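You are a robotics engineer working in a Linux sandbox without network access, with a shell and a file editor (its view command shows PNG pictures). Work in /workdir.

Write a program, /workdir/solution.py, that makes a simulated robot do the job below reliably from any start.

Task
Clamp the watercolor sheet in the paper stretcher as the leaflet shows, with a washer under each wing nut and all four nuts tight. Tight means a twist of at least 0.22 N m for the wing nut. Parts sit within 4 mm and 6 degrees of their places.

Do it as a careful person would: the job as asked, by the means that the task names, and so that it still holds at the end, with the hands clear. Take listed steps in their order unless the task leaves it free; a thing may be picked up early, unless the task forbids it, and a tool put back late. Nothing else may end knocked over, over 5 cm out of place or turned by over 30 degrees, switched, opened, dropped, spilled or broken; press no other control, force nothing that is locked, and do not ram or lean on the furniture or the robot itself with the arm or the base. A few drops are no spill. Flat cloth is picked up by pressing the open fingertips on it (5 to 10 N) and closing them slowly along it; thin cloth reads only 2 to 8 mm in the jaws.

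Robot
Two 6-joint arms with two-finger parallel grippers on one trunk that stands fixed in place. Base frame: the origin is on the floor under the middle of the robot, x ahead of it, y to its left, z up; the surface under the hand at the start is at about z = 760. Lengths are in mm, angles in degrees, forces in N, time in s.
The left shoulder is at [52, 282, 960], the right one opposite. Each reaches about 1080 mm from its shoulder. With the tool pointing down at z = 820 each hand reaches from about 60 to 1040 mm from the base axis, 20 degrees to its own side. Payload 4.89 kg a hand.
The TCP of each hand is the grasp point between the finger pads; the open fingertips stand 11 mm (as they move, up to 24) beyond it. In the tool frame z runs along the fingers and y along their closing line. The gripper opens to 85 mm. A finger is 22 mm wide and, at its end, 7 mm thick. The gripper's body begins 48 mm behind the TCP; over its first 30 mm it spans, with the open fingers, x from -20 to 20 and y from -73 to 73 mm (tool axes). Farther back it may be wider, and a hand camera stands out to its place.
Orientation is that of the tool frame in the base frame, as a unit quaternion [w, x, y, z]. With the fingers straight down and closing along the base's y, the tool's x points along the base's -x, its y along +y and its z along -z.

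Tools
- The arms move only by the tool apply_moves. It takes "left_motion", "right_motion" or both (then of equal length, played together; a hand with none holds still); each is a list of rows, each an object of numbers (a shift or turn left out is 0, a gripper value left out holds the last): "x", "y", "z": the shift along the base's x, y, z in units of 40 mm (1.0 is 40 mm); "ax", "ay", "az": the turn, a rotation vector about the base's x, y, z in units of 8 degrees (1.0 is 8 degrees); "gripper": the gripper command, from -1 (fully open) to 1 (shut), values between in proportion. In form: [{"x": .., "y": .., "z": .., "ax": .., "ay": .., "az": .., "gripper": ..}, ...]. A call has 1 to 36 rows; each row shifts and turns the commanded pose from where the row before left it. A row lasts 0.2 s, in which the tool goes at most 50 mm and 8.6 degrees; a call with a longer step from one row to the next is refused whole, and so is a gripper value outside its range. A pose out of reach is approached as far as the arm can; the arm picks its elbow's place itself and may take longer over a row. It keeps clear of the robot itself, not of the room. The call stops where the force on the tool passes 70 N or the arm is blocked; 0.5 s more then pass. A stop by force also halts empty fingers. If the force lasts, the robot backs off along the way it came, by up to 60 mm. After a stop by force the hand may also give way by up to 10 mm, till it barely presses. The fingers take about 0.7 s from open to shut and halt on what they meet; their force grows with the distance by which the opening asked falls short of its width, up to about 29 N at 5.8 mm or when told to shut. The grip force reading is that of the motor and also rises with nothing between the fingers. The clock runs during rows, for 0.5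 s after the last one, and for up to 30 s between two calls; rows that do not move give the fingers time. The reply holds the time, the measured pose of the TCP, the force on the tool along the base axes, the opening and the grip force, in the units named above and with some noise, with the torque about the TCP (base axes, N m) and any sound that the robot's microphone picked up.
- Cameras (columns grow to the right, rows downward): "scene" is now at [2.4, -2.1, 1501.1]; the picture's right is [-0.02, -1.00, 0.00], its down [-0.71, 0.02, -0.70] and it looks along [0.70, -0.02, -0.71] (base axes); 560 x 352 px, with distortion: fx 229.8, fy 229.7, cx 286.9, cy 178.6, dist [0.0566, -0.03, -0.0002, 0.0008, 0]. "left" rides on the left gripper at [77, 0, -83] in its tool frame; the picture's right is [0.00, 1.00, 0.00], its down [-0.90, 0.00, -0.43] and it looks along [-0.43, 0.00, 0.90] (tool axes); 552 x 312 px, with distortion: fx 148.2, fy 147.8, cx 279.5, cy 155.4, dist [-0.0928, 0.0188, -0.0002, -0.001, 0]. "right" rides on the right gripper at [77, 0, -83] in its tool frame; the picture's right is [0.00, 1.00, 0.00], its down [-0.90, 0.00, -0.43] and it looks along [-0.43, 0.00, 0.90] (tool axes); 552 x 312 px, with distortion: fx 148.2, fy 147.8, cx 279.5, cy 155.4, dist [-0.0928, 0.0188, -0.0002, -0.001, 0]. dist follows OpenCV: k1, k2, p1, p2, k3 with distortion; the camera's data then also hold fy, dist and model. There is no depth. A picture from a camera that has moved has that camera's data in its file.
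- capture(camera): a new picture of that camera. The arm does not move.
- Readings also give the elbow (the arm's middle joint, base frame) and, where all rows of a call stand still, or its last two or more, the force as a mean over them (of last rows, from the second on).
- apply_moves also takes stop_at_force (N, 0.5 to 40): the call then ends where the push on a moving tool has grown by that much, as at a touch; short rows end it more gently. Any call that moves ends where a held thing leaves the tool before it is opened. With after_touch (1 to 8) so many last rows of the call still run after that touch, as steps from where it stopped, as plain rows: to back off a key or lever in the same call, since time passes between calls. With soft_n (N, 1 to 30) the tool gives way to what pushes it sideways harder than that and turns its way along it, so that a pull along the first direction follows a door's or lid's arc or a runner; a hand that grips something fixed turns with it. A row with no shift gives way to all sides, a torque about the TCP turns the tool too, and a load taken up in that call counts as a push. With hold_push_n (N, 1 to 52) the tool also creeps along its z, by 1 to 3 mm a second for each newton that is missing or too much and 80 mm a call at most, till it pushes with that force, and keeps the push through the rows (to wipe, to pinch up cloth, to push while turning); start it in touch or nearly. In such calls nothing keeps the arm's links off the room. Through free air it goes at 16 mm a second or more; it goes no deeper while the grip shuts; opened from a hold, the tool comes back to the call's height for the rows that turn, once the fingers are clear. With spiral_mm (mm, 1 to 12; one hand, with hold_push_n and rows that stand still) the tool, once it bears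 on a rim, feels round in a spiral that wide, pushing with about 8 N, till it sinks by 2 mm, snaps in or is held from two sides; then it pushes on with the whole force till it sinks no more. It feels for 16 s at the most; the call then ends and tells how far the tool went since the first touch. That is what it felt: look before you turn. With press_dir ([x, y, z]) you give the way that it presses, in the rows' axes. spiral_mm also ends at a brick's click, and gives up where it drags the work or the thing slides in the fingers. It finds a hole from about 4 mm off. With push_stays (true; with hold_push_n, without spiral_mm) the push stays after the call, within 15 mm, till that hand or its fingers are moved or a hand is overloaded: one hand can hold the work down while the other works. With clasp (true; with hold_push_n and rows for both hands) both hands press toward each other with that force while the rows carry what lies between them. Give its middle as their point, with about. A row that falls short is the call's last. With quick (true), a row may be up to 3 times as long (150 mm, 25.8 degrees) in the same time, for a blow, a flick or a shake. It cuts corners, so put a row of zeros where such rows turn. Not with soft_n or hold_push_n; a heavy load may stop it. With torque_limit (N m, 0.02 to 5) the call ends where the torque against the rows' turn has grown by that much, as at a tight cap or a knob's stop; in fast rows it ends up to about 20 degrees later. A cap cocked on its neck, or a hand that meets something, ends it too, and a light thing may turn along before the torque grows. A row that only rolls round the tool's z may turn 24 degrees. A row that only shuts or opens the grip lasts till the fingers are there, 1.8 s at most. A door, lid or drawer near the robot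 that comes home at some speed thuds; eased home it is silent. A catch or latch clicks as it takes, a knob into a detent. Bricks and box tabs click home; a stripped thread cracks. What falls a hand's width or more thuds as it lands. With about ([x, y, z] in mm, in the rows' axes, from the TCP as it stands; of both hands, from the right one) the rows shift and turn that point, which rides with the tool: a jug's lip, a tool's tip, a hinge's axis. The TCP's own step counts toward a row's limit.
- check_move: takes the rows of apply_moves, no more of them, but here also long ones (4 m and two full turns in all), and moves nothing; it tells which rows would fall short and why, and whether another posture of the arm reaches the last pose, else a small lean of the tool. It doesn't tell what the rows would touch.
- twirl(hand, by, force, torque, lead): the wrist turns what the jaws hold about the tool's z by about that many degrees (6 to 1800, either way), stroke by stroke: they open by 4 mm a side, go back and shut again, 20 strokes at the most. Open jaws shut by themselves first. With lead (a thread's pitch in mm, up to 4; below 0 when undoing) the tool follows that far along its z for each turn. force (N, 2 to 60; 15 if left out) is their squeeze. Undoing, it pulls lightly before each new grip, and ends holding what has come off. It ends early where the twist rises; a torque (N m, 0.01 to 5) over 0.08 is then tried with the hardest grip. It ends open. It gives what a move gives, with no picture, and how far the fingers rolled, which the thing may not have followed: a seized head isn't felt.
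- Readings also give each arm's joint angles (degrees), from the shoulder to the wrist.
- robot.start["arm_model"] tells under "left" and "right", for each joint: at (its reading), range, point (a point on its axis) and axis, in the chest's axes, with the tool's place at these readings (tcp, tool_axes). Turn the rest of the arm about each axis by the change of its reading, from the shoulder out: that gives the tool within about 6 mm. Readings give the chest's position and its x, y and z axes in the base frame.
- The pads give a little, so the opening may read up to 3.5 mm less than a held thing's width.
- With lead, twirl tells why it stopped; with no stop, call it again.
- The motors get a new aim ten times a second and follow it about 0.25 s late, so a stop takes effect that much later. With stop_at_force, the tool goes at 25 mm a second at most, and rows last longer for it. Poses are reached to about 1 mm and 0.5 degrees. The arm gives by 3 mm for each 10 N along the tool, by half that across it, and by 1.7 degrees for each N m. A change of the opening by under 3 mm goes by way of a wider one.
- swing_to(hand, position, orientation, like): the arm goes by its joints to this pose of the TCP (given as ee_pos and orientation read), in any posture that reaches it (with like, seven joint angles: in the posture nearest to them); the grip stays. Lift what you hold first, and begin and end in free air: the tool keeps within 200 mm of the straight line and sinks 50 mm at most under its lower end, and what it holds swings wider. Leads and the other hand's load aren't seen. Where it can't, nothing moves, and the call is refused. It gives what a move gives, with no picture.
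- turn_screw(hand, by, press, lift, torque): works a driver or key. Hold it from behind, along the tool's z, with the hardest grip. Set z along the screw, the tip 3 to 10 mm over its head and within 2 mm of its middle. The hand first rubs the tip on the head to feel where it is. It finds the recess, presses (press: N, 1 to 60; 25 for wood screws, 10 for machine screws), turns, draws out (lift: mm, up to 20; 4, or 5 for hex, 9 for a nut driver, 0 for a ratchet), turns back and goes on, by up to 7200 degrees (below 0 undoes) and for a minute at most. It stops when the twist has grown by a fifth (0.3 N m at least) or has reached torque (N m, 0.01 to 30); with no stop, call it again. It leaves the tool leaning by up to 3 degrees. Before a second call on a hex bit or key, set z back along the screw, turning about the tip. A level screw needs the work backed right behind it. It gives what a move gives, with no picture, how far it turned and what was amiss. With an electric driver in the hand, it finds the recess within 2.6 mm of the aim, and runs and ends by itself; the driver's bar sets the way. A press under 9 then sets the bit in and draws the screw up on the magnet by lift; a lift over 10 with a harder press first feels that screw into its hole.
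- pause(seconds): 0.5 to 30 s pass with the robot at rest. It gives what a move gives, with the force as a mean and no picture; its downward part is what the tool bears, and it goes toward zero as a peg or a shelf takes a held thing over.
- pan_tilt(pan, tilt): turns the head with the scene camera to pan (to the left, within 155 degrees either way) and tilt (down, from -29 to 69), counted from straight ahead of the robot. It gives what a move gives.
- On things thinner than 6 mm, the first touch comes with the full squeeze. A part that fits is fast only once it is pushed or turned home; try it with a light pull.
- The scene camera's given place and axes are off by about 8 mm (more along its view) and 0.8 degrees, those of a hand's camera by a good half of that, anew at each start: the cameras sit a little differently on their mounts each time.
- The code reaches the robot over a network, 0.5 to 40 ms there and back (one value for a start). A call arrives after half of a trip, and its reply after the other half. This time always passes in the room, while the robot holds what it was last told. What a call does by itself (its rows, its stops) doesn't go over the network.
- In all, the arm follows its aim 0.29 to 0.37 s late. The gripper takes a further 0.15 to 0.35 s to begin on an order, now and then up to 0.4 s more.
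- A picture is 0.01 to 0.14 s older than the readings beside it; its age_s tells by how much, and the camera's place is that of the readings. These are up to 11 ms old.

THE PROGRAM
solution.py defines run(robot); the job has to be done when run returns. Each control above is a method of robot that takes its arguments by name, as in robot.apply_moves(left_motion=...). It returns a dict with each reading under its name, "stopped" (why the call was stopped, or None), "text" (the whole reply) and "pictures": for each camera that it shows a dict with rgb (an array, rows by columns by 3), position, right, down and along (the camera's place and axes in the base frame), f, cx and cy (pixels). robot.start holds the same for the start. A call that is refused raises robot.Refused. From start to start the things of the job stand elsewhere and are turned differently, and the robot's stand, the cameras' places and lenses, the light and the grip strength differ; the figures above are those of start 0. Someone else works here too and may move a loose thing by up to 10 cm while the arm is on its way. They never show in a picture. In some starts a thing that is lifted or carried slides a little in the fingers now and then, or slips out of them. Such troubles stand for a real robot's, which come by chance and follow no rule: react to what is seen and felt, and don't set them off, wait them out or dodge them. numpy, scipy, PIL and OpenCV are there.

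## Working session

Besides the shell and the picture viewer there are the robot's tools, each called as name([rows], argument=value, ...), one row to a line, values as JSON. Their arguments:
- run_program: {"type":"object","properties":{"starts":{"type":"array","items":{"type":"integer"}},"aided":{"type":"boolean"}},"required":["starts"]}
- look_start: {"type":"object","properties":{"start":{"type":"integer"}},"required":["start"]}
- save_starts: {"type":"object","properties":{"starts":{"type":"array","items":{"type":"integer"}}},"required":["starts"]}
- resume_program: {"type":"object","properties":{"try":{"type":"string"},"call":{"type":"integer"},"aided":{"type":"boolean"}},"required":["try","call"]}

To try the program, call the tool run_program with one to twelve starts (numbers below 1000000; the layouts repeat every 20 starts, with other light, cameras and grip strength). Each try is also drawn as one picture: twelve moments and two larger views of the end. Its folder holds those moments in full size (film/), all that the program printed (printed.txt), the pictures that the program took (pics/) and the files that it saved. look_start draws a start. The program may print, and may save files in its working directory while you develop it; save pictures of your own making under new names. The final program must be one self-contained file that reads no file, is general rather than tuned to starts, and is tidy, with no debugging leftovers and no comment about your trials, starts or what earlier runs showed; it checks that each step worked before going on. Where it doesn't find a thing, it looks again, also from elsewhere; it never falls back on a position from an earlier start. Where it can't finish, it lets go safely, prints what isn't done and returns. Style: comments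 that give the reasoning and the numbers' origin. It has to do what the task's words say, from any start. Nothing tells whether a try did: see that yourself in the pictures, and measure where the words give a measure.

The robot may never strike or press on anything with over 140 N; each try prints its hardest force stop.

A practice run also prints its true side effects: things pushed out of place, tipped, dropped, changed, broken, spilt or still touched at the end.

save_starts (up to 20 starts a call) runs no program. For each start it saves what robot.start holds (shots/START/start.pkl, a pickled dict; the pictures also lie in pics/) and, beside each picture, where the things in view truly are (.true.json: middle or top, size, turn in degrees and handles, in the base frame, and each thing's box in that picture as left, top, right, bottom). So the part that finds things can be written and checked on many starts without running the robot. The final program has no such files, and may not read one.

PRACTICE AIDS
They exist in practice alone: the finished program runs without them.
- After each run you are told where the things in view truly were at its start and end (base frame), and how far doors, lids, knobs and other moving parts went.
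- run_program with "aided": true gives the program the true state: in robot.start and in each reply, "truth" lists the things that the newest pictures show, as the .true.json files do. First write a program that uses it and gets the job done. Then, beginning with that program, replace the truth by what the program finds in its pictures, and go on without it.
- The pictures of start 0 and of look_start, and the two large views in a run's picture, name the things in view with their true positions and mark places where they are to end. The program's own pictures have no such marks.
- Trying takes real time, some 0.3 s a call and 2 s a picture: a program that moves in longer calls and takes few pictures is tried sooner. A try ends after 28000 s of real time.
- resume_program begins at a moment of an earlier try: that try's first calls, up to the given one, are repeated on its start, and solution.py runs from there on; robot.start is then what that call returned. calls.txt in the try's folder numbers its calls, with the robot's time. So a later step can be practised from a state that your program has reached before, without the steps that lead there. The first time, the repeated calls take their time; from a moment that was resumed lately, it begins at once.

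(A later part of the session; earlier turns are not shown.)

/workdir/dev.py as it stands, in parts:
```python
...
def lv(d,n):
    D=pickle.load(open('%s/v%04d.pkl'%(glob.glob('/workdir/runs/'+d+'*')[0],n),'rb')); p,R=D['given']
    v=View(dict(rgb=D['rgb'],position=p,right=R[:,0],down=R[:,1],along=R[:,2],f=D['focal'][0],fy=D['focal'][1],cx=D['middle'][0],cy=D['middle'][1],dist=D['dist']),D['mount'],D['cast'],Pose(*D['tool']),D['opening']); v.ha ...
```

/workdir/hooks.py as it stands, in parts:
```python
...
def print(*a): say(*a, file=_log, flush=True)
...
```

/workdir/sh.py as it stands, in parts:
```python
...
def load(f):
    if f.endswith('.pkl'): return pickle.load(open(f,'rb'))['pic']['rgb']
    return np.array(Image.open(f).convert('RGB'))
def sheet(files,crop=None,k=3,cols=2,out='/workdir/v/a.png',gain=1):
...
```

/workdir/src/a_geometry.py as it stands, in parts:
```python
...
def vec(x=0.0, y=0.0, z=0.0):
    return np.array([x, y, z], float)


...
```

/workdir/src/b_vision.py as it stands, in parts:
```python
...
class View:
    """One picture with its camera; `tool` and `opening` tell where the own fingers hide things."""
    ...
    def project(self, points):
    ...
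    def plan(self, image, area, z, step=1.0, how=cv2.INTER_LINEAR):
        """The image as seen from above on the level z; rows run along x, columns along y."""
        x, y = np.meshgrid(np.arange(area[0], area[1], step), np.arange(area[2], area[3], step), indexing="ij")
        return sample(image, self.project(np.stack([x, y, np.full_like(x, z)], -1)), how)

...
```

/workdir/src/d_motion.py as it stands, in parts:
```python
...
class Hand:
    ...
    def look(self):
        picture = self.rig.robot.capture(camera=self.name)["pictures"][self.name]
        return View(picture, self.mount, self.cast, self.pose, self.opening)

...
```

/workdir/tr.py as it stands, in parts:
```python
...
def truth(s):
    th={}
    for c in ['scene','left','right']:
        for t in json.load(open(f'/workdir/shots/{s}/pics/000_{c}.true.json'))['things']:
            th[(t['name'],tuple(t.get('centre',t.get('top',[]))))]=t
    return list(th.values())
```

```bash
cd /workdir && cat src/e_job.py hooks.py dev.py sh.py tr.py
```

```text
# ------------------------------------------------------------------------------------------
# The job
# ------------------------------------------------------------------------------------------
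HALF_TURN = flat((0, 0, 0), 180)
SHEET_TOP = BASE_SIZE[2] + SHEET_SIZE[2]        # heights in the stretcher's frame
FRAME_TOP = SHEET_TOP + BAR_HEIGHT
PINCH = 14.0                                    # how far the fingertips reach over the sheet's edge


def pinch_axes(pitch):
    """Tool axes for a level edge: fingers one above the other, pointing along x and down by pitch."""
    return turn((0, pitch, 0)) @ np.array([[0, 0, 1], [-1, 0, 0], [0, -1, 0]], float)


def facing(pose, yaw):
    """The same pose of a part that is alike end for end, with its x within 90 degrees of yaw."""
    return pose if abs(wrap(pose.yaw - yaw)) <= 90 else pose * HALF_TURN


def from_above(tips, opening):
    """The tool in a part's frame, closing along the part's y with its fingertips at this point."""
    return Pose(tips + UP * fingertip(opening), downward())


class Job:
    def __init__(self, robot):
        self.rig = Rig(robot)
        self.left, self.right = self.rig.left, self.rig.right
        self.table_z = TABLE_Z
        self.fitted = []

    def survey(self):
        self.rig.move_both(eye(vec(520, 300, 1140), 0, 10), eye(vec(520, -250, 1140), 0, 10))
        sheet = find_sheet([self.left.look()], (400, 1050, -100, 750), TABLE_Z + 24)
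        if sheet is None:
            raise Unfinished("the sheet was not found")
        self.origin = origin = vec(sheet.p[0] - 36, sheet.p[1], TABLE_Z)
        lefts = [((-70, 40, 240), 0, 0), ((-20, 30, 200), 80, 15), ((-20, 190, 200), -80, 0),
                 ((-90, 110, 150), 0, -25), ((-40, 0, 210), 0, 10)]
        rights = [((-70, -480, 250), 0, 10), ((-70, -740, 250), 0, 10), ((-30, -790, 210), 80, 15),
                  ((-30, -660, 210), -80, 0), ((-100, -760, 150), 0, -25)]
        views = {self.left: [], self.right: []}
        for left, right in zip(lefts, rights):
            self.rig.move_both(eye(origin + left[0], *left[1:]), eye(origin + right[0], *right[1:]))
            for hand in views:
                views[hand].append(hand.look())
        for hand, (y0, y1) in ((self.left, (-220, 330)), (self.right, (-950, -390))):
            area = (origin[0] - 170, origin[0] + 130, origin[1] + y0, origin[1] + y1)
            hand.mount, z, error = calibrate(views[hand], area, TABLE_Z, False)
            hand.cast = np.median([v.cast for v in views[hand]], 0)
            for view in views[hand]:
                view.cast = hand.cast
                view.set_mount(hand.mount)
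            print(hand.name, hand.mount, z, error)
        self.sheet = find_slab(SHEET, views[self.left], around(sheet.p, 200), TABLE_Z + 24, ANY_WAY)
        self.base = find_slab(BASE, views[self.right][:1], around(origin - (0, 300, 0), 260), self.table_z)
        self.bars = find_bars(views[self.right], self.parts_area, self.table_z)
        self.nuts = brass_spots(views[self.right], self.parts_area, self.table_z)
        print("bars", [(s.name, p.p, p.quality, p.holes) for s, p in self.bars], "nuts", self.nuts)

    @property
    def parts_area(self):
        return self.origin[0] - 220, self.origin[0] + 180, self.origin[1] - 1020, self.origin[1] - 150

    def park(self, hand):
        side = 80 if hand is self.left else -680
        hand.travel(eye(self.origin + (-70, side, 230)), FULL_OPENING)

    def lay_sheet(self):
        hand = self.left
        crosswise = abs(wrap(self.base.yaw, 180)) < 45
        across = flat((0, 0, 0), 90 * crosswise)
        half, stud = (SHEET_SIZE[1] / 2, STUD_Y) if crosswise else (SHEET_SIZE[0] / 2, STUD_X)
        sheet = facing(self.sheet * across, 0 if crosswise else -90)
        sheet = flat(sheet.p, sheet.yaw)
        self.right.travel(eye(self.base.p + (0, 0, 250), 90, 25))

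        def pinching(pitch):
            """The tool in the sheet's frame; it pivots in the middle of the overlap."""
            return Pose((PINCH / 2 - half, 0, 0.4), pinch_axes(pitch)) * Pose(-UP * (fingertip(0) - PINCH / 2))

        grasp = (sheet * pinching(36)).moved(UP * 1.0)
        hand.travel(grasp.moved(-40 * grasp.R[:, 2] + 20 * UP), 14)
        hand.look()
        hand.settle(grasp.moved(-25 * grasp.R[:, 2]))
        hand.check(hand.move(grasp, stop_at_force=5))
        hand.grip(0)
        hand.move((sheet * pinching(30)).moved(30 * UP), step=8)
        hand.move((sheet * pinching(15)).moved(90 * UP), step=20)
        held = pinching(0).inverse()
        view = self.right.look()
        self.base = find_slab(BASE, [view], around(self.base.p, 250), self.table_z)
        base = facing(self.base * across, -90)

        def carrying(height, pitch=16):
            """The sheet with its far holes this high over the base, on the line of their studs."""
            return base * Pose((stud, 0, BASE_SIZE[2] + height), turn((0, pitch, 0))) * Pose((-stud, 0, 0))

        def measured(expected):
            pose = fit(SHEET, expected * across.inverse(), [self.right.look()], (10, 10, 10, 3, 3, 5), (10, 6, 4, 2, 1.5))
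            print("sheet", pose.quality, pose.holes, base.inverse()(pose.p), rotvec(base.R.T @ pose.R @ across.R))
            return pose * across

        hand.check(hand.move(carrying(45) * held.inverse(), step=25))
        for height in (36, 33):
            held = hand.pose.inverse() * measured(hand.pose * held)
            hand.settle(carrying(height) * held.inverse(), held((stud, 0, 0)))
        hand.move(carrying(3.6) * held.inverse(), step=5, stop_at_force=3)
        measured(hand.pose * held)

        def leaning(pitch, back):
            """The sheet with its far edge on the base."""
            return base * Pose((half - back, 0, BASE_SIZE[2]), turn((0, pitch, 0))) * Pose((-half, 0, 0))

        pivot = Pose((PINCH / 2 - half, 0, 0))

        def prying(pitch, back):
            return leaning(pitch, back) * pivot * Pose(R=turn((0, 34 - pitch, 0))) * pivot.inverse() * held.inverse()

        length = 2 * half - PINCH
        hand.move(prying(16, 0), step=4)
        measured(leaning(16, 0))
        over = np.degrees(np.arcsin(32 / (half + stud)))
        hand.move(prying(over, 2.5), step=4)
        measured(leaning(over, 0))
        low = np.degrees(np.arcsin(16 / length))
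        hand.move(prying((over + low) / 2, 3), prying(low, 3), step=2, stop_at_force=6)
        measured(leaning(low, 0))
        hand.grip(16)
        hand.shift(-25 * base.R[:, 0], step=8)
        self.park(hand)
        sheet = base.inverse() * measured(leaning(0, 0))
        if sheet.p[2] > 22:
            raise Unfinished("sheet")
        self.base = fit(BASE, self.base, [self.right.look()], ON_LEVEL)
        self.fitted.append((SHEET, Pose(UP * BASE_SIZE[2])))

    def take(self, hand, shape, pose, grasp, opening, freedom):
        """Takes a part by a grasp given in its frame; returns its pose in the tool's frame."""
        goal = pose * grasp
        hand.travel(goal * Pose(-UP * 30), opening)
        again = fit(shape, pose, [hand.look()], (3, 3, 0.5, 0, 0, 3), (4, 2, 1.5))
        print("take", shape.name, pose.p, pose.quality, again.p - pose.p, again.quality, "lean", lean(pose.R[:, 2]))
        if again.quality < 0.3:
            raise Slipped(f"the {shape.name} is no longer there")
        hand.settle(goal * Pose(-UP * 14))
        hand.check(hand.move(goal, step=5, stop_at_force=6))
        hand.grip(0)
        held = hand.pose.inverse() * pose
        hand.check(hand.shift(UP * 25, step=10))
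        return Pose(held.p * (1, 0, 1), grasp.R.T)

    def put_on_stud(self, hand, shape, held, seat, mouth, freedom):
        """Lowers a held part over its stud or studs; `seat` is its place in the stretcher's frame."""
        rise = STUD_TOP - mouth - seat.p[2]

        def goal(height):
            return (self.base * seat).moved(UP * (rise + height)) * held.inverse()

        hand.travel(goal(8))
        view = hand.look()
        part = fit(shape, hand.pose * held, [view], freedom, (6, 4, 2, 1.5), hand.pose.R)
        hidden = [(s, self.base * p) for s, p in self.fitted] + [(shape, part)]
        base = fit(BASE, self.base, [view], (5, 5, 0, 0, 0, 2), (6, 4, 2, 1.5), hidden=hidden)
        now = hand.pose.inverse() * part
        print("put", shape.name, "held", part.quality, now.p - held.p, rotvec(now.R @ held.R.T), "base", base.quality, base.p - self.base.p, base.yaw - self.base.yaw)
        held, self.base = now, base
        hand.settle(goal(3), held.p)
        stopped = hand.shift(-UP * 9, step=1.5, stop_at_force=4)
        depth = goal(0).p[2] - hand.pose.p[2]
        print("depth", depth, stopped, "off", (hand.pose.p - goal(0).p)[:2])
        if stopped and depth < 3.5:
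            hand.play([row()] * 3, hold_push_n=8, spiral_mm=4)
            print("SPIRAL", self.rig.state["text"][:300], goal(0).p[2] - hand.pose.p[2], (hand.pose.p - goal(0).p)[:2])
        return goal(-rise).p[2]

    def fit_bar(self, shape, seat):
        hand = self.right
        start = next(p for s, p in self.bars if s is shape)
        self.bars = [(s, p) for s, p in self.bars if p is not start]
        start = facing(flat(start.p, start.yaw), 0)
        aside = start.R[:, 1] * (-1 if start.R[0, 1] > 0 else 1)
        views = [hand.look_from(start((-55, 0, 140)) + 120 * aside, start.yaw, 0, 40),
                 hand.look_from(start((-55, 0, 170)), start.yaw)]
        pose = fit_bar(shape, start, views)
        level = fit(shape, flat(pose.p, pose.yaw), views, (5, 5, 5, 0, 0, 5))
        print("bar", pose.quality, level.quality, rotvec(start.R.T @ pose.R))
        if level.quality > pose.quality - 0.04:
            pose = level
        tips = -4.0 if pose is level else -2.0
        held = self.take(hand, shape, pose, from_above(vec(z=tips), BAR_WIDTH), 39, None)
        if abs(wrap((self.base * seat).yaw)) > 90:
            seat = seat * HALF_TURN
        z = self.put_on_stud(hand, shape, held, seat, shape.lap_zs[0], (10, 1, 3, 0, 5, 0.5))
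        hand.shift(UP * (z - 1 - hand.pose.p[2]), step=4, stop_at_force=8)
        print("seated", hand.pose.p[2] - z)
        hand.grip(38)
        self.fitted.append((shape, seat))

    def fit_washer(self, stud):
        hand = self.left
        view = hand.look_from(self.origin + (-140, 0, 200), 0, 0, 32)
        washer = min(find_washers([view], around(self.origin + (-85, 0, 0), 160), self.table_z + 15), key=lambda p: p.p[1])
        view = hand.look_from(washer.p + (-20, 0, 150))
        washer = fit(WASHER, washer, [view], (10, 10, 0, 0, 0, 0), (4, 3, 2, 1.5))
        held = self.take(hand, WASHER, washer, from_above(vec(z=-1.0), 20), 32, None)
        seat = flat((*stud, FRAME_TOP), -self.base.yaw)
        z = self.put_on_stud(hand, WASHER, held, seat, 0.0, (3, 1, 0, 0, 0, 0))
        hand.shift(UP * (z + 2.5 - hand.pose.p[2]), step=3, stop_at_force=8)
        print("seated", hand.pose.p[2] - z)
        hand.grip(32)
        self.fitted.append((WASHER, seat))

    def fit_nut(self, stud):
        hand = self.right
        while True:
            spot = self.nuts.pop(0)
            views = [hand.look_from(spot + (-20, y, 150), 0, 0, 20) for y in (-90, 90)] + [hand.look_from(spot + (-20, 0, 150))]
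            nut = find_nut(views, spot, self.table_z)
            if nut is not None and lean(nut.R[:, 2]) < 15:
                break
        z = self.table_z + BOARD_HEIGHT * (nut.p[2] > self.table_z + BOARD_HEIGHT / 2)
        print("nut", nut.p, nut.quality, lean(nut.R[:, 2]))
        nut = fit(NUT, facing(flat((*nut.p[:2], z), nut.yaw), 0), views, (3, 3, 0, 0, 0, 5), (2, 1.5))
        held = self.take(hand, NUT, nut, from_above(vec(z=HUB_HEIGHT + 1.5), 4), 18, None)
        seat = flat((*stud, FRAME_TOP + WASHER_HEIGHT), 90 - self.base.yaw)
        z = self.put_on_stud(hand, NUT, held, seat, 0.0, (3, 1, 0, 0, 5, 0))
        for stroke in range(24):
            stopped = hand.play([row(spin=(0, 0, -22.5))] * 8, hold_push_n=4, torque_limit=0.3)
            print("STROKE", stroke, hand.pose.p[2] - z, hand.reading("ft_torque"), stopped)
            if stopped:
                break
            hand.play([grip_row(42)] + [row(spin=(0, 0, 22.5))] * 8 + [row(), grip_row(0)])
        hand.grip(30)
        self.fitted.append((NUT, seat))


def run(robot):
    job = Job(robot)
    job.survey()
    job.lay_sheet()
    for side in (1, -1):
        job.fit_bar(SHORT_BAR, flat((side * STUD_X, 0, SHEET_TOP + 7), 90))
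    for side in (1, -1):
        job.fit_bar(LONG_BAR, flat((0, side * STUD_Y, SHEET_TOP + 7)))
    job.park(job.right)
    for stud in STUDS:
        job.fit_washer(stud)
    job.park(job.left)
    job.fit_nut(STUDS[0])
    job.park(job.right)


# ---- development hooks
import pickle, time, traceback
np.set_printoptions(precision=2, suppress=True, linewidth=200)
_call, _look, _run = Rig.call, Hand.look, run
_n = [0]; _log = open("log.txt", "w"); say = print
def print(*a): say(*a, file=_log, flush=True)
def _logcall(self, control, **a):
    r = _call(self, control, **a); _n[0] += 1
    for h in (self.left, self.right):
        if h.name + "_motion" in a or a.get("hand") == h.name or control == "pause":
            o = {k: v for k, v in a.items() if "motion" not in k}
            print("#%d t%.0f %s n%d" % (_n[0], self.state["time_s"], h.name[0], len(a.get(h.name + "_motion", []))), h.pose.p, "yaw %.1f lean %.1f" % (tool_yaw(h.pose), lean(-h.pose.R[:, 2])), "F", h.reading("force"), "T", h.reading("ft_torque"), "w", h.opening, o or "", r or "", self.state.get("sound") or "")
    return r
def _loglook(self):
    v = _look(self); _n[0] += 1
    print("#%d look %s" % (_n[0], self.name))
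    pickle.dump(dict(rgb=v.rgb.astype("u1"), given=(v.given.p, v.given.R), focal=v.focal, middle=v.middle, dist=v.dist, tool=(v.tool.p, v.tool.R), opening=v.opening, mount=self.mount, cast=self.cast, hand=self.name), open("v%04d.pkl" % _n[0], "wb"))
    return v
Rig.call, Hand.look = _logcall, _loglook
def run(robot):
    try: _run(robot)
    except Exception: print(traceback.format_exc()); say(traceback.format_exc()[-300:])
import sys,glob,os,pickle,json,time
exec(open('/workdir/src/a_geometry.py').read()); exec(open('/workdir/src/b_vision.py').read())
if os.path.exists('/workdir/src/c_finding.py'): exec(open('/workdir/src/c_finding.py').read())
from sh import sheet
np.set_printoptions(precision=2,suppress=True,linewidth=160)
def loadrun(d,redo=False):
    D=pickle.load(open(d+'/data.pkl','rb'))
    V={n:View(p,tool=Pose(*pose)) for n,c,p,pose in D['tags']}
    for n,c,p,pose in D['tags']: V[n].hand=c
    T=D['truth']; get=lambda n:[t for t in T if t['name']==n]
    P=np.array(get('watercolor sheet')[0]['centre']); x=P[0]-36; yb=P[1]-590
    if redo or not os.path.exists(d+'/fix2.npy'):
        t=time.time()
        fr,z,e=calibrate([V['R%d'%i] for i in range(5)],(x-170,x+130,yb-360,yb+200),760,True); print(fr,z,e)
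        fl,z,e=calibrate([V['L%d'%i] for i in range(1,5)],(x-170,x+130,P[1]-220,P[1]+330),760,True); print(fl,z,e,time.time()-t)
        np.save(d+'/fix2.npy',np.array([fl,fr]))
    fl,fr=np.load(d+'/fix2.npy')
    cast={'right':np.median([V['R%d'%i].cast for i in range(5)],0),'left':np.median([V['L%d'%i].cast for i in range(1,5)],0)}
    for v in V.values(): v.cast=cast[v.hand]; v.set_mount(fl if v.hand=='left' else fr)
    return V,get,D,x,yb
def draw(v,items,k=3,crop=None,gain=1.4,pad=15,size=None):
    im=np.clip(cv2.resize(v.rgb,None,fx=k,fy=k,interpolation=cv2.INTER_CUBIC)*gain,0,255).astype('u1'); al=[]
    for s,p in items:
        pts,n,_=outline(s,p,v); uv=v.project(pts); al.append(uv)
        for a in uv:
            if abs(a).max()<2000: cv2.circle(im,(int((a[0]+.5)*k),int((a[1]+.5)*k)),1,(0,255,0),-1)
    if size:
        c=(np.median(np.concatenate(al),0)*k).astype(int); im=cv2.copyMakeBorder(im,size,size,size,size,0); c=np.clip(c,0,[552*k,312*k])
        return im[c[1]+size-size//2:c[1]+size+size//2,c[0]+size-size//2:c[0]+size+size//2]
    if crop: im=im[crop[1]*k:crop[3]*k,crop[0]*k:crop[2]*k]
    return im
def lv(d,n):
    D=pickle.load(open('%s/v%04d.pkl'%(glob.glob('/workdir/runs/'+d+'*')[0],n),'rb')); p,R=D['given']
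    v=View(dict(rgb=D['rgb'],position=p,right=R[:,0],down=R[:,1],along=R[:,2],f=D['focal'][0],fy=D['focal'][1],cx=D['middle'][0],cy=D['middle'][1],dist=D['dist']),D['mount'],D['cast'],Pose(*D['tool']),D['opening']); v.hand=D['hand']; return v
import sys,pickle,numpy as np,cv2
from PIL import Image
def load(f):
    if f.endswith('.pkl'): return pickle.load(open(f,'rb'))['pic']['rgb']
    return np.array(Image.open(f).convert('RGB'))
def sheet(files,crop=None,k=3,cols=2,out='/workdir/v/a.png',gain=1):
    ims=[]
    for f in files:
        a=load(f) if isinstance(f,str) else f
        if crop: a=a[crop[1]:crop[3],crop[0]:crop[2]]
        a=cv2.resize(a,None,fx=k,fy=k,interpolation=cv2.INTER_CUBIC)
        if gain!=1: a=np.clip(a*float(gain),0,255).astype(np.uint8)
        ims.append(a)
    h=max(a.shape[0] for a in ims); w=max(a.shape[1] for a in ims)
    rows=(len(ims)+cols-1)//cols
    W=np.zeros((rows*h,cols*w,3),np.uint8)
    for i,a in enumerate(ims): W[(i//cols)*h:(i//cols)*h+a.shape[0],(i%cols)*w:(i%cols)*w+a.shape[1]]=a
    Image.fromarray(W).save(out)
import json,pickle
def truth(s):
    th={}
    for c in ['scene','left','right']:
        for t in json.load(open(f'/workdir/shots/{s}/pics/000_{c}.true.json'))['things']:
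            th[(t['name'],tuple(t.get('centre',t.get('top',[]))))]=t
    return list(th.values())
```

```bash
cd /workdir && ls runs/ runs/010_start42 runs/010_start42/film && grep -n "t1[4-9][0-9] \|t20[0-9] \|take\|put\|bar " runs/010_start42/log.txt | cut -c1-190 | head -90
```

```text
runs/:
002_start14
003_start0
004_start0
005_start0
006_start0
007_start22
007_start29
007_start33
007_start34
007_start35
007_start36
008_start22
008_start29
009_start40
009_start47
009_start50
009_start55
010_start40
010_start42
010_start47
010_start55

runs/010_start42:
calls.txt
film
film.png
log.txt
pics
printed.txt
solution.py
v0002.pkl
v0004.pkl
v0005.pkl
v0007.pkl
v0008.pkl
v0010.pkl
v0011.pkl
v0013.pkl
v0014.pkl
v0016.pkl
v0017.pkl
v0020.pkl
v0026.pkl
v0028.pkl
v0031.pkl
v0035.pkl
v0037.pkl
v0039.pkl
v0041.pkl
v0046.pkl
v0047.pkl
v0049.pkl
v0052.pkl
v0054.pkl
v0061.pkl
v0069.pkl
v0072.pkl
v0075.pkl
v0083.pkl
v0091.pkl
v0094.pkl
v0097.pkl
v0104.pkl
v0113.pkl
v0116.pkl
v0119.pkl
v0127.pkl
v0136.pkl
v0138.pkl
v0141.pkl
v0148.pkl
v0157.pkl
v0159.pkl
v0162.pkl
v0169.pkl
v0177.pkl
v0179.pkl
v0182.pkl
v0190.pkl
v0199.pkl
v0201.pkl
v0204.pkl
v0211.pkl
v0220.pkl
v0223.pkl
v0226.pkl
v0229.pkl
v0237.pkl

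runs/010_start42/film:
00_0s.png
01_36s.png
02_54s.png
03_80s.png
04_107s.png
05_135s.png
06_160s.png
07_200s.png
08_248s.png
09_313s.png
10_375s.png
11_450s.png
69:bar 0.796104951829934 0.7921920373947491 [-0.78  0.44 -0.13]
72:take short bar [ 644.6  -143.83  782.53] 0.7921920373947491 [ 0.01 -0.25 -0.19] 0.8067684773803966 lean 0.0
80:put short bar held 0.7977044178937809 [-1.22  1.64  0.91] [-0.   -0.73  0.16] base 0.5614486157453832 [ 0.76 -1.89  0.  ] -0.18195982074712447
94:bar 0.8266594178066374 0.37408908028124876 [-33.05  -5.82  -1.58]
98:take short bar [ 564.08 -190.38  779.31] 0.8266594178066374 [-0.33 -0.52 -0.11] 0.7443306681461945 lean 33.55445873653417
107:put short bar held 0.8029439267622084 [1.55 1.46 1.48] [ 0.   -1.37  0.22] base 0.5963856336210808 [-0.76 -2.92  0.  ] 0.13785541229439957
130:bar 0.6670038817754199 0.6495425847365908 [ 5.44 -0.1   1.05]
132:#96 t141 r n2 [ 706.  -183.4  833.5] yaw 89.9 lean 0.4 F [-0.8  0.8  1.2] T [0.   0.03 0.01] w 39.3   
134:take long bar [ 706.68 -183.14  783.13] 0.6495425847365908 [-0.27 -0.16 -0.27] 0.5547769397940093 lean 0.0
135:#98 t142 r n3 [ 707.1 -183.3  817. ] yaw 89.9 lean 0.1 F [-0.4 -0.1 -0.7] T [-0.02  0.01 -0.01] w 39.3   
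136:#99 t143 r n3 [ 706.9 -183.2  802.1] yaw 89.9 lean 0.1 F [ 0.1 -1.1 -0.8] T [0.01 0.04 0.01] w 39.3 {'stop_at_force': 6}  
137:#100 t145 r n1 [ 707.  -183.2  802.1] yaw 89.9 lean 0.1 F [ 0.  -1.2  0.1] T [ 0.02 -0.02 -0.02] w 26.2   
138:#101 t146 r n3 [ 706.7 -183.1  827.6] yaw 89.9 lean 0.1 F [-0.4 -0.1 -0.2] T [0.01 0.02 0.02] w 26.2   
139:#102 t147 r n1 [ 706.5 -183.   868.2] yaw 89.9 lean 0.1 F [0.  1.1 0. ] T [-0.03 -0.01  0.02] w 26.2   
140:#103 t149 r n8 [638.7 117.1 834.8] yaw 88.4 lean 0.2 F [-1.   0.  -0.2] T [ 0.07 -0.03  0.  ] w 26.2   
142:put long bar held 0.8128401082843105 [0.51 1.34 1.93] [-0.    0.13  0.09] base 0.41933592419404986 [ 0.76 -0.31  0.  ] -0.9915557692891355
143:#105 t151 r n3 [640.1 119.4 829.9] yaw 86.8 lean 0.3 F [-0.2  0.  -1. ] T [-0.01  0.   -0.04] w 26.2   
144:#106 t152 r n3 [640.2 118.3 831. ] yaw 87.2 lean 0.3 F [ 0.2  0.1 -0.3] T [0.01 0.02 0.  ] w 26.2   
145:#107 t154 r n6 [640.3 118.5 826.4] yaw 87.2 lean 0.3 F [-0.5  0.5  0.4] T [-0.04  0.   -0.01] w 26.2 {'stop_at_force': 4} stopped in row 6 (right hand): the force on the tool changed by 
147:#108 t160 r n3 [639.  121.7 811.1] yaw 88.3 lean 1.7 F [ 0.1 -0.4  0.7] T [0.04 0.02 0.01] w 26.2 {'hold_push_n': 8, 'spiral_mm': 4} stopped in row 3 (right hand): it sank and bears agai
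157:#109 t161 r n2 [639.  121.9 811.1] yaw 88.3 lean 1.7 F [ 0.1 -0.8  1.1] T [ 0.04  0.   -0.02] w 26.2 {'stop_at_force': 8} stopped in row 2 (right hand): the force on the tool changed by 
159:#110 t162 r n1 [639.  121.9 811.1] yaw 88.3 lean 1.7 F [ 0.5 -0.4  0.2] T [ 0.    0.03 -0.01] w 38.8   
160:#111 t163 r n2 [639.  121.1 867.8] yaw 88.3 lean 1.7 F [-0.8 -1.   1.3] T [-0.01 -0.01  0.  ] w 38.8   
161:#112 t169 r n25 [ 661.1 -327.6  834.4] yaw -88.1 lean 0.3 F [-0.2  1.4 -0.2] T [ 0.01  0.03 -0.01] w 39.7   
163:#114 t170 r n1 [ 660.5 -327.7  866.9] yaw -88.1 lean 0.3 F [ 0.9 -1.2  0. ] T [ 0.   -0.03  0.01] w 39.7   
164:#115 t172 r n4 [ 781.6 -325.1  864.8] yaw -88.5 lean 0.0 F [ 0.3 -0.3 -0.2] T [ 0.02 -0.02 -0.01] w 39.7   
166:bar 0.7174747143638506 0.49019339239231735 [2.4  4.91 0.3 ]
167:#117 t173 r n1 [ 781.2 -325.   867.8] yaw -88.5 lean 0.1 F [ 0.3 -0.5  0.3] T [-0.01 -0.01 -0.01] w 39.7   
168:#118 t174 r n2 [ 776.9 -307.9  830. ] yaw -88.0 lean 5.4 F [-0.4  0.2 -0.9] T [-0.01  0.02  0.  ] w 39.7   
170:take long bar [ 779.55 -303.49  777.75] 0.7174747143638506 [ 0.01 -0.45 -0.12] 0.6444480275810387 lean 5.469700044171001
171:#120 t176 r n3 [ 778.  -307.   812.7] yaw -88.0 lean 5.4 F [ 0.3  0.1 -0.1] T [-0.02 -0.03  0.03] w 39.7   
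172:#121 t177 r n3 [ 778.1 -307.   812.8] yaw -88.0 lean 5.4 F [-0.5  0.5 -0.3] T [0.01 0.02 0.  ] w 39.7   
173:#122 t178 r n3 [ 779.2 -305.8  799.5] yaw -88.0 lean 5.4 F [ 0.5 -1.   0.9] T [-0.03  0.03  0.01] w 39.7 {'stop_at_force': 6}  
174:#123 t180 r n1 [ 779.2 -305.8  799.8] yaw -88.0 lean 5.4 F [-0.4  0.6  1. ] T [-0.01  0.    0.02] w 26.2   
175:#124 t181 r n3 [ 779.2 -305.9  824.7] yaw -88.0 lean 5.4 F [0.6 0.7 0.1] T [-0.02  0.03  0.01] w 26.2   
176:#125 t182 r n1 [ 779.7 -305.7  867.8] yaw -88.0 lean 5.4 F [ 0.7 -0.2 -0.2] T [0.   0.02 0.04] w 26.2   
177:#126 t187 r n23 [760.9 112.8 837.6] yaw 87.1 lean 0.2 F [ 0.   0.4 -0.3] T [ 0.02 -0.03 -0.01] w 26.2   
179:put long bar held 0.8784078018246686 [-2.48  1.52  1.85] [-0.    0.35  0.22] base 0.49267310407353093 [-1.81  0.16  0.  ] 1.1753859326789637
180:#128 t189 r n3 [760.2 111.  834. ] yaw 88.4 lean 0.4 F [ 0.1 -0.5 -0.4] T [0.   0.01 0.03] w 26.2   
181:#129 t191 r n6 [760.1 111.  828.9] yaw 88.5 lean 0.3 F [-0.2 -0.3  1.5] T [-0.1  -0.02  0.  ] w 26.2 {'stop_at_force': 4} stopped in row 6 (right hand): the force on the tool changed by 
183:#130 t196 r n3 [760.2 113.8 813.9] yaw 87.8 lean 2.7 F [0.3 0.  1.6] T [-0.04  0.04 -0.01] w 26.2 {'hold_push_n': 8, 'spiral_mm': 4} stopped in row 3 (right hand): it sank and bears agai
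193:#131 t197 r n2 [760.2 113.8 814. ] yaw 87.9 lean 2.7 F [1.  1.5 0.6] T [-0.02  0.    0.02] w 26.2 {'stop_at_force': 8} stopped in row 2 (right hand): the force on the tool changed by as 
195:#132 t198 r n1 [760.1 113.7 814. ] yaw 87.9 lean 2.7 F [-0.5  0.4 -0.1] T [-0.01  0.   -0.02] w 38.8   
196:#133 t200 r n2 [760.3 112.6 867.7] yaw 87.9 lean 2.7 F [ 0.8 -0.6 -0.1] T [ 0.02 -0.02  0.02] w 38.8   
197:#134 t202 r n11 [ 682.2 -284.1  907.8] yaw -0.2 lean 0.3 F [-0.2 -0.3 -0.7] T [ 0.    0.   -0.05] w 85.1   
198:#135 t204 l n3 [612.3 394.8 875.9] yaw 0.1 lean 0.2 F [ 0.2 -0.2  0.2] T [ 0.03  0.   -0.01] w 31.4   
200:#137 t206 l n4 [650.6 310.  843.5] yaw 0.2 lean 0.3 F [0.1 0.3 0.3] T [ 0.05 -0.02 -0.06] w 31.4   
202:#139 t207 l n1 [649.9 310.9 867.3] yaw 0.2 lean 0.2 F [0.4 0.  0.4] T [-0.01  0.01 -0.04] w 31.4   
203:#140 t208 l n3 [593.1 310.4 828.4] yaw -0.2 lean 0.0 F [ 0.6  0.1 -0.3] T [-0.01  0.04 -0.03] w 31.4   
205:take washer [593.15 310.44 775.  ] 0.9962453315253867 [ 0.77  0.56 -0.06] 0.47850050825491947 lean 0.0
213:put washer held 0.3834212832763099 [-1.01  0.26  0.  ] [0. 0. 0.] base 0.7457648948737694 [2.49 2.45 0.  ] -0.47644333502755387
230:take washer [593.36 370.56 775.  ] 1.0 [ 0.68  0.19 -0.04] 0.47187099478023686 lean 0.0
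238:put washer held 0.33573597232331276 [-0.99  0.34  0.  ] [0. 0. 0.] base 0.2202214206513417 [-0.08 -3.04  0.  ] 0.7750013987437256
263:take washer [593.52 430.5  775.  ] 0.9583550976571255 [ 0.3  -0.59 -0.1 ] 0.5274603364214624 lean 0.0
272:put washer held 0.27209275364875796 [0.03 0.18 0.  ] [0. 0. 0.] base 0.5536605379397673 [0.1  2.78 0.  ] -0.8630963774823499
298:take washer [593.22 490.45 775.  ] 0.9634458341479405 [ 0.35 -0.06 -0.07] 0.6893532861893797 lean 0.0
306:put washer held 0.36820685470264797 [-0.46  0.01  0.  ] [0. 0. 0.] base 0.6735864368760218 [2.02 0.2  0.  ] -0.16666365541368577
337:take wing nut [ 555.39 -382.9   760.  ] 0.6664193455874059 [-0.13 -0.48 -0.04] 0.5191042888809597 lean 8.537736462515939e-07
346:put wing nut held 0.0929889167745577 [-1.07  0.15  0.  ] [0.   1.03 0.  ] base 0.6267280967083405 [-2.34  0.09  0.  ] 0.25743583554529437
```

```bash
cd /workdir && cat lay.py && python3 -c "
import tr
for t in tr.truth(2): print({k:v for k,v in t.items() if k!='box'})
"; cat runs/010_start42/printed.txt | head -30; ls runs/010_start42/*.* | grep -v pkl
```

```text
import tr,numpy as np,cv2,pickle
from sh import sheet
ims=[]
for s in range(20):
    T=tr.truth(s); im=np.full((215,400,3),255,'u1'); k=.42
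    P=[t for t in T if t['name']=='watercolor sheet'][0]['centre']
    f=lambda p:np.int32(np.c_[(P[1]+90-p[:,1])*k,(P[0]+200-p[:,0])*k]*8)
    col={'paper stretcher':(220,190,120),'wing nut':(0,0,255),'short lap bar':(200,0,0),'long lap bar':(120,0,0),'stretcher bar board':(190,190,190)}
    for t in sorted([t for t in T if 'size' in t],key=lambda t:-t['size'][0]):
        if t['name'] not in col: continue
        a=np.radians(t['yaw']); R=np.array([[np.cos(a),-np.sin(a)],[np.sin(a),np.cos(a)]])
        c=np.array([[1,1],[1,-1],[-1,-1],[-1,1]])*np.array(t['size'][:2])/2@R.T+t['centre'][:2]
        cv2.fillPoly(im,[f(c)],col[t['name']],cv2.LINE_AA,3)
        if t['tilt']>1: cv2.putText(im,'%d'%t['tilt'],tuple(int(v) for v in f(np.array([t['centre']]))[0]//8),0,.45,(0,150,0),2)
    cv2.putText(im,'%d n%d'%(s,sum(t['name']=='wing nut' for t in T)),(5,15),0,.5,(0,0,0)); cv2.rectangle(im,(0,0),(399,214),(0,0,0))
    ims.append(im)
    st=pickle.load(open(f'shots/{s}/start.pkl','rb')); print(s,P,st['left_ee_pos'],st['right_ee_pos'],st['head pan, tilt'] if 'head pan, tilt' in st else '')
sheet(ims,k=1,cols=4)
{'name': 'paper stretcher', 'centre': [698.0, 114.0, 784.0], 'size': [236.0, 170.0, 47.0], 'yaw': -91.0, 'tilt': 0, 'foot_top_z': [760.0, 807.0]}
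{'name': 'watercolor sheet', 'centre': [714.0, 400.0, 785.0], 'size': [210.0, 148.0, 1.0], 'yaw': -90.0, 'tilt': 0, 'foot_top_z': [784.0, 785.0]}
{'name': 'short lap bar', 'centre': [565.0, -192.0, 780.0], 'size': [148.0, 26.0, 14.0], 'yaw': 75.0, 'tilt': 31, 'foot_top_z': [760.0, 799.0]}
{'name': 'long lap bar', 'centre': [708.0, -185.0, 783.0], 'size': [210.0, 26.0, 14.0], 'yaw': -90.0, 'tilt': 0, 'foot_top_z': [776.0, 790.0]}
{'name': 'short lap bar', 'centre': [645.0, -145.0, 783.0], 'size': [148.0, 26.0, 14.0], 'yaw': -90.0, 'tilt': 0, 'foot_top_z': [776.0, 790.0]}
{'name': 'long lap bar', 'centre': [780.0, -305.0, 778.0], 'size': [210.0, 26.0, 14.0], 'yaw': -88.0, 'tilt': 5, 'foot_top_z': [762.0, 794.0]}
{'name': 'nylon washer', 'centre': [593.0, 490.0, 777.0], 'size': [20.0, 20.0, 5.0], 'yaw': -90.0, 'tilt': 0, 'foot_top_z': [775.0, 780.0]}
{'name': 'nylon washer', 'centre': [593.0, 430.0, 777.0], 'size': [20.0, 20.0, 5.0], 'yaw': -90.0, 'tilt': 0, 'foot_top_z': [775.0, 780.0]}
{'name': 'nylon washer', 'centre': [593.0, 370.0, 777.0], 'size': [20.0, 20.0, 5.0], 'yaw': -90.0, 'tilt': 0, 'foot_top_z': [775.0, 780.0]}
{'name': 'nylon washer', 'centre': [593.0, 310.0, 777.0], 'size': [20.0, 20.0, 5.0], 'yaw': -90.0, 'tilt': 0, 'foot_top_z': [775.0, 780.0]}
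{'name': 'wing nut', 'centre': [660.0, -279.0, 778.0], 'size': [34.0, 14.0, 20.0], 'yaw': -173.0, 'tilt': 0, 'foot_top_z': [768.0, 788.0]}
{'name': 'wing nut', 'centre': [556.0, -385.0, 770.0], 'size': [34.0, 14.0, 20.0], 'yaw': 23.0, 'tilt': 0, 'foot_top_z': [760.0, 780.0]}
{'name': 'wing nut', 'centre': [594.0, -31.0, 770.0], 'size': [34.0, 14.0, 20.0], 'yaw': -180.0, 'tilt': 0, 'foot_top_z': [760.0, 780.0]}
{'name': 'wing nut', 'centre': [570.0, -351.0, 770.0], 'size': [34.0, 14.0, 20.0], 'yaw': 177.0, 'tilt': 0, 'foot_top_z': [760.0, 780.0]}
{'name': 'paper rest board', 'centre': [678.0, 400.0, 772.0], 'size': [280.0, 235.0, 24.0], 'yaw': -90.0, 'tilt': 0, 'foot_top_z': [760.0, 784.0]}
{'name': 'stretcher bar board', 'centre': [678.0, -200.0, 768.0], 'size': [280.0, 235.0, 16.0], 'yaw': -90.0, 'tilt': 0, 'foot_top_z': [760.0, 776.0]}
runs/010_start42/calls.txt
runs/010_start42/film.png
runs/010_start42/log.txt
runs/010_start42/printed.txt
runs/010_start42/solution.py
```

```bash
cd /workdir && python3 -c "
from sh import sheet
sheet(['runs/010_start42/film/06_160s.png','runs/010_start42/film/07_200s.png'],k=1,cols=2)
from PIL import Image
print(Image.open('runs/010_start42/film/06_160s.png').size)
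"; python3 - <<'E'
import tr
for s in range(20):
    T=tr.truth(s); P=[t for t in T if t['name']=='watercolor sheet'][0]['centre']
    o=(P[0]-36,P[1])
    print(s,o,[(t['name'],[round(a-b) for a,b in zip(t.get('centre',t.get('top')),(*o,0))],t.get('size'),t.get('yaw')) for t in T if t['name'] not in ('watercolor sheet','paper stretcher','short lap bar','long lap bar','nylon washer','wing nut','paper rest board','stretcher bar board')])
E
```

```text
(640, 400)
0 (734.0, 394.0) []
1 (730.0, 354.0) []
2 (678.0, 400.0) []
3 (686.0, 331.0) []
4 (630.0, 332.0) []
5 (679.0, 394.0) []
6 (728.0, 350.0) []
7 (587.0, 194.0) []
8 (678.0, 250.0) []
9 (628.0, 250.0) []
10 (638.0, 395.0) []
11 (628.0, 250.0) []
12 (728.0, 350.0) []
13 (731.0, 300.0) []
14 (728.0, 400.0) []
15 (578.0, 300.0) [('watercolour set lid', [256, -675, 779], None, None)]
16 (678.0, 300.0) []
17 (678.0, 350.0) []
18 (729.0, 301.0) []
19 (630.0, 257.0) []
```

View /workdir/runs/010_start42/film.png

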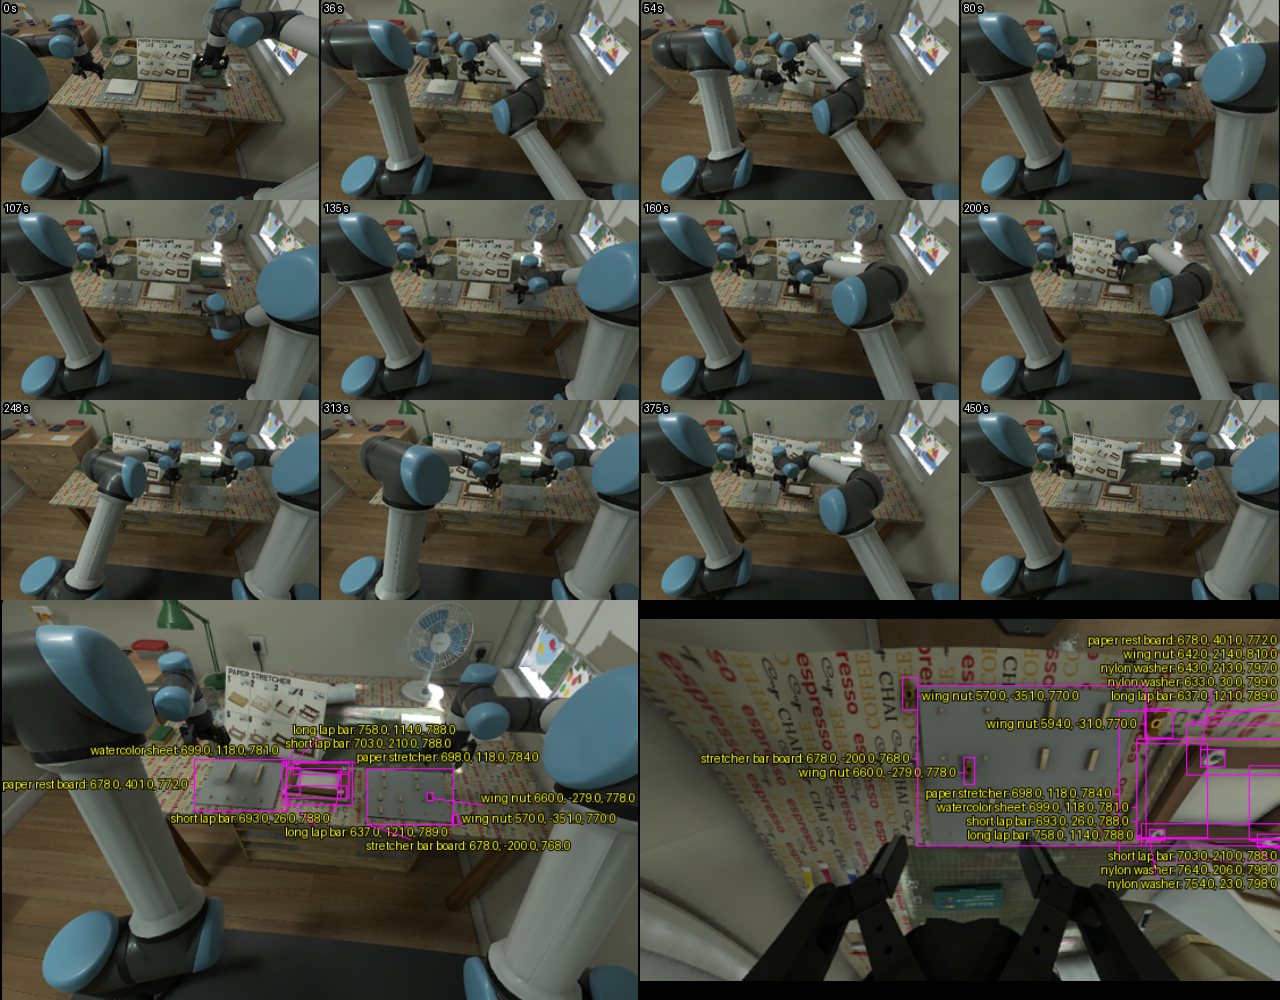

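```bash
cd /workdir && cat > t13.py <<'E'
from dev import *
import tr
ims=[]
for s in range(20):
    T=tr.truth(s); P=[t for t in T if t['name']=='watercolor sheet'][0]['centre']; o=(P[0]-36,P[1])
    st=pickle.load(open(f'shots/{s}/start.pkl','rb'))
    v=View(st['pictures']['scene'])
    area=(o[0]-50,o[0]+350,o[1]-620,o[1]+20)
    im=v.plan(v.rgb,area,760,2.0,cv2.INTER_CUBIC)[::-1,::-1]
    im=np.ascontiguousarray(np.clip(im*1.3,0,255).astype('u1'))
    for d,c in ((150,(0,255,0)),(200,(255,0,0)),(250,(0,0,255))): cv2.line(im,(0,int((350-d)/2)),(60,int((350-d)/2)),c,1);cv2.line(im,(260,int((350-d)/2)),(320,int((350-d)/2)),c,1)
    cv2.putText(im,str(s),(5,15),0,.5,(255,255,0),2); ims.append(im)
sheet(ims,k=1,cols=4)
E
python3 t13.py
```

```text
(no output)
```

View /workdir/v/a.png

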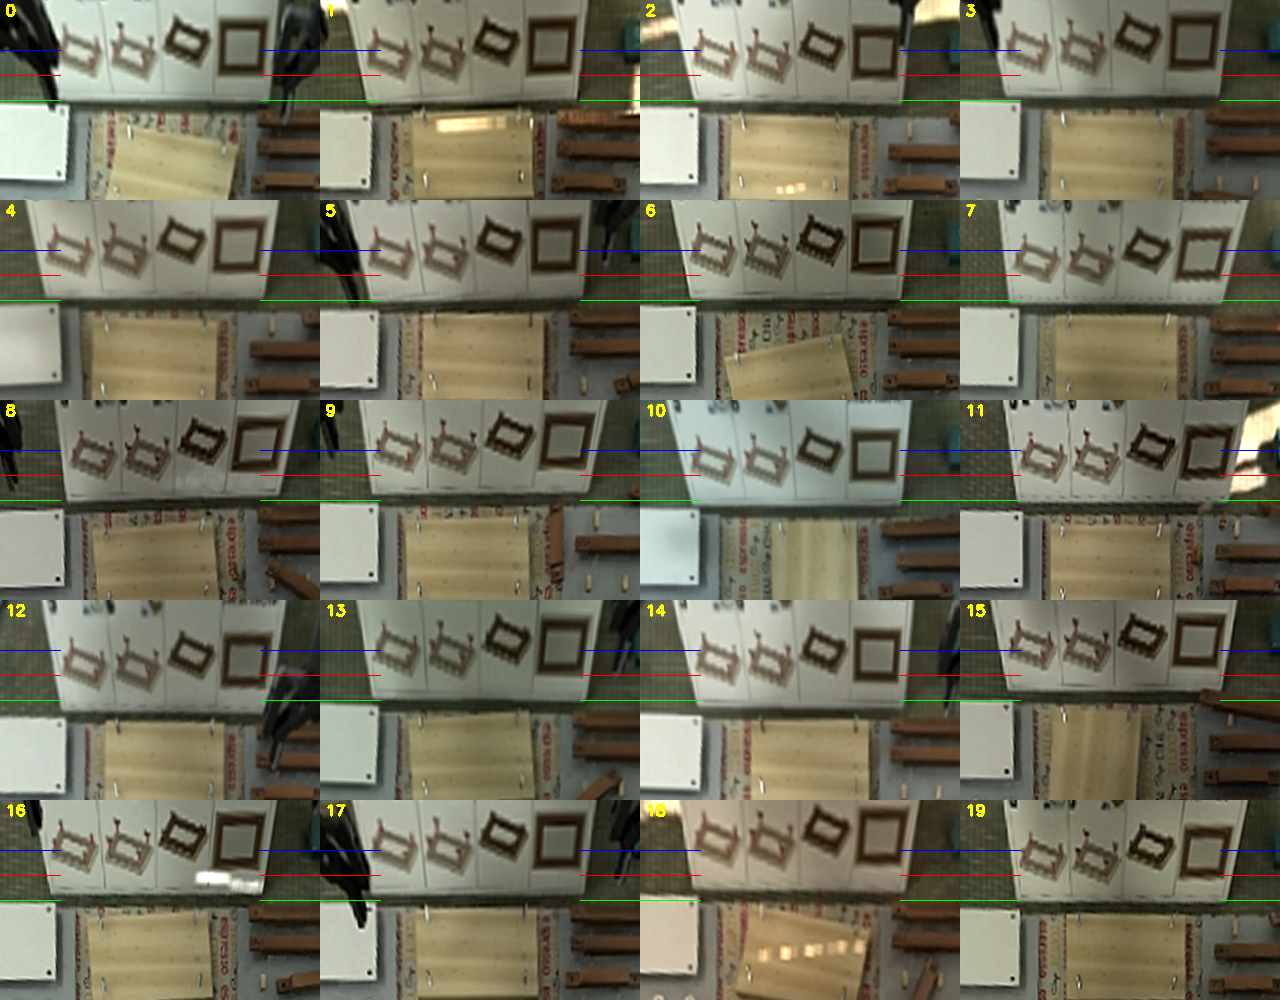

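```bash
cd /workdir && cat > t14.py <<'E'
from dev import *
ims=[]
for n in (20,4,5,7,8):
    try: v=lv('010_start42',n)
    except Exception as e: print(n,e); continue
    print(n,v.hand,v.camera.p,v.camera.R[:,2])
    im=np.clip(cv2.resize(v.rgb,None,fx=2,fy=2,interpolation=cv2.INTER_CUBIC)*1.4,0,255).astype('u1')
    for ang,c in ((10,(255,0,0)),(20,(0,255,0)),(30,(0,0,255))):
        for y in (400-505,400-95):
            t=np.linspace(0,290,40)[:,None]
            pts=vec(678+150,y,760)+t*vec(np.sin(np.radians(ang)),0,np.cos(np.radians(ang)))
            for a in v.project(pts):
                if abs(a).max()<2000: cv2.circle(im,(int(a[0]*2+1),int(a[1]*2+1)),1,c,-1)
    ims.append(im)
sheet([ims[0],ims[1]],k=1,cols=1)
E
python3 t14.py
```

```text
20 left [640.29 606.73 884.23] [ 0.43 -0.73 -0.54]
4 left [ 605.9  434.8 1001.4] [ 0.43  0.   -0.9 ]
5 right [ 605.5  -82.7 1006.9] [ 0.27 -0.   -0.96]
7 left [655.8 423.6 960.3] [ 0.03  0.18 -0.98]
8 right [ 603.1 -345.2 1010.5] [ 0.27  0.   -0.96]
```

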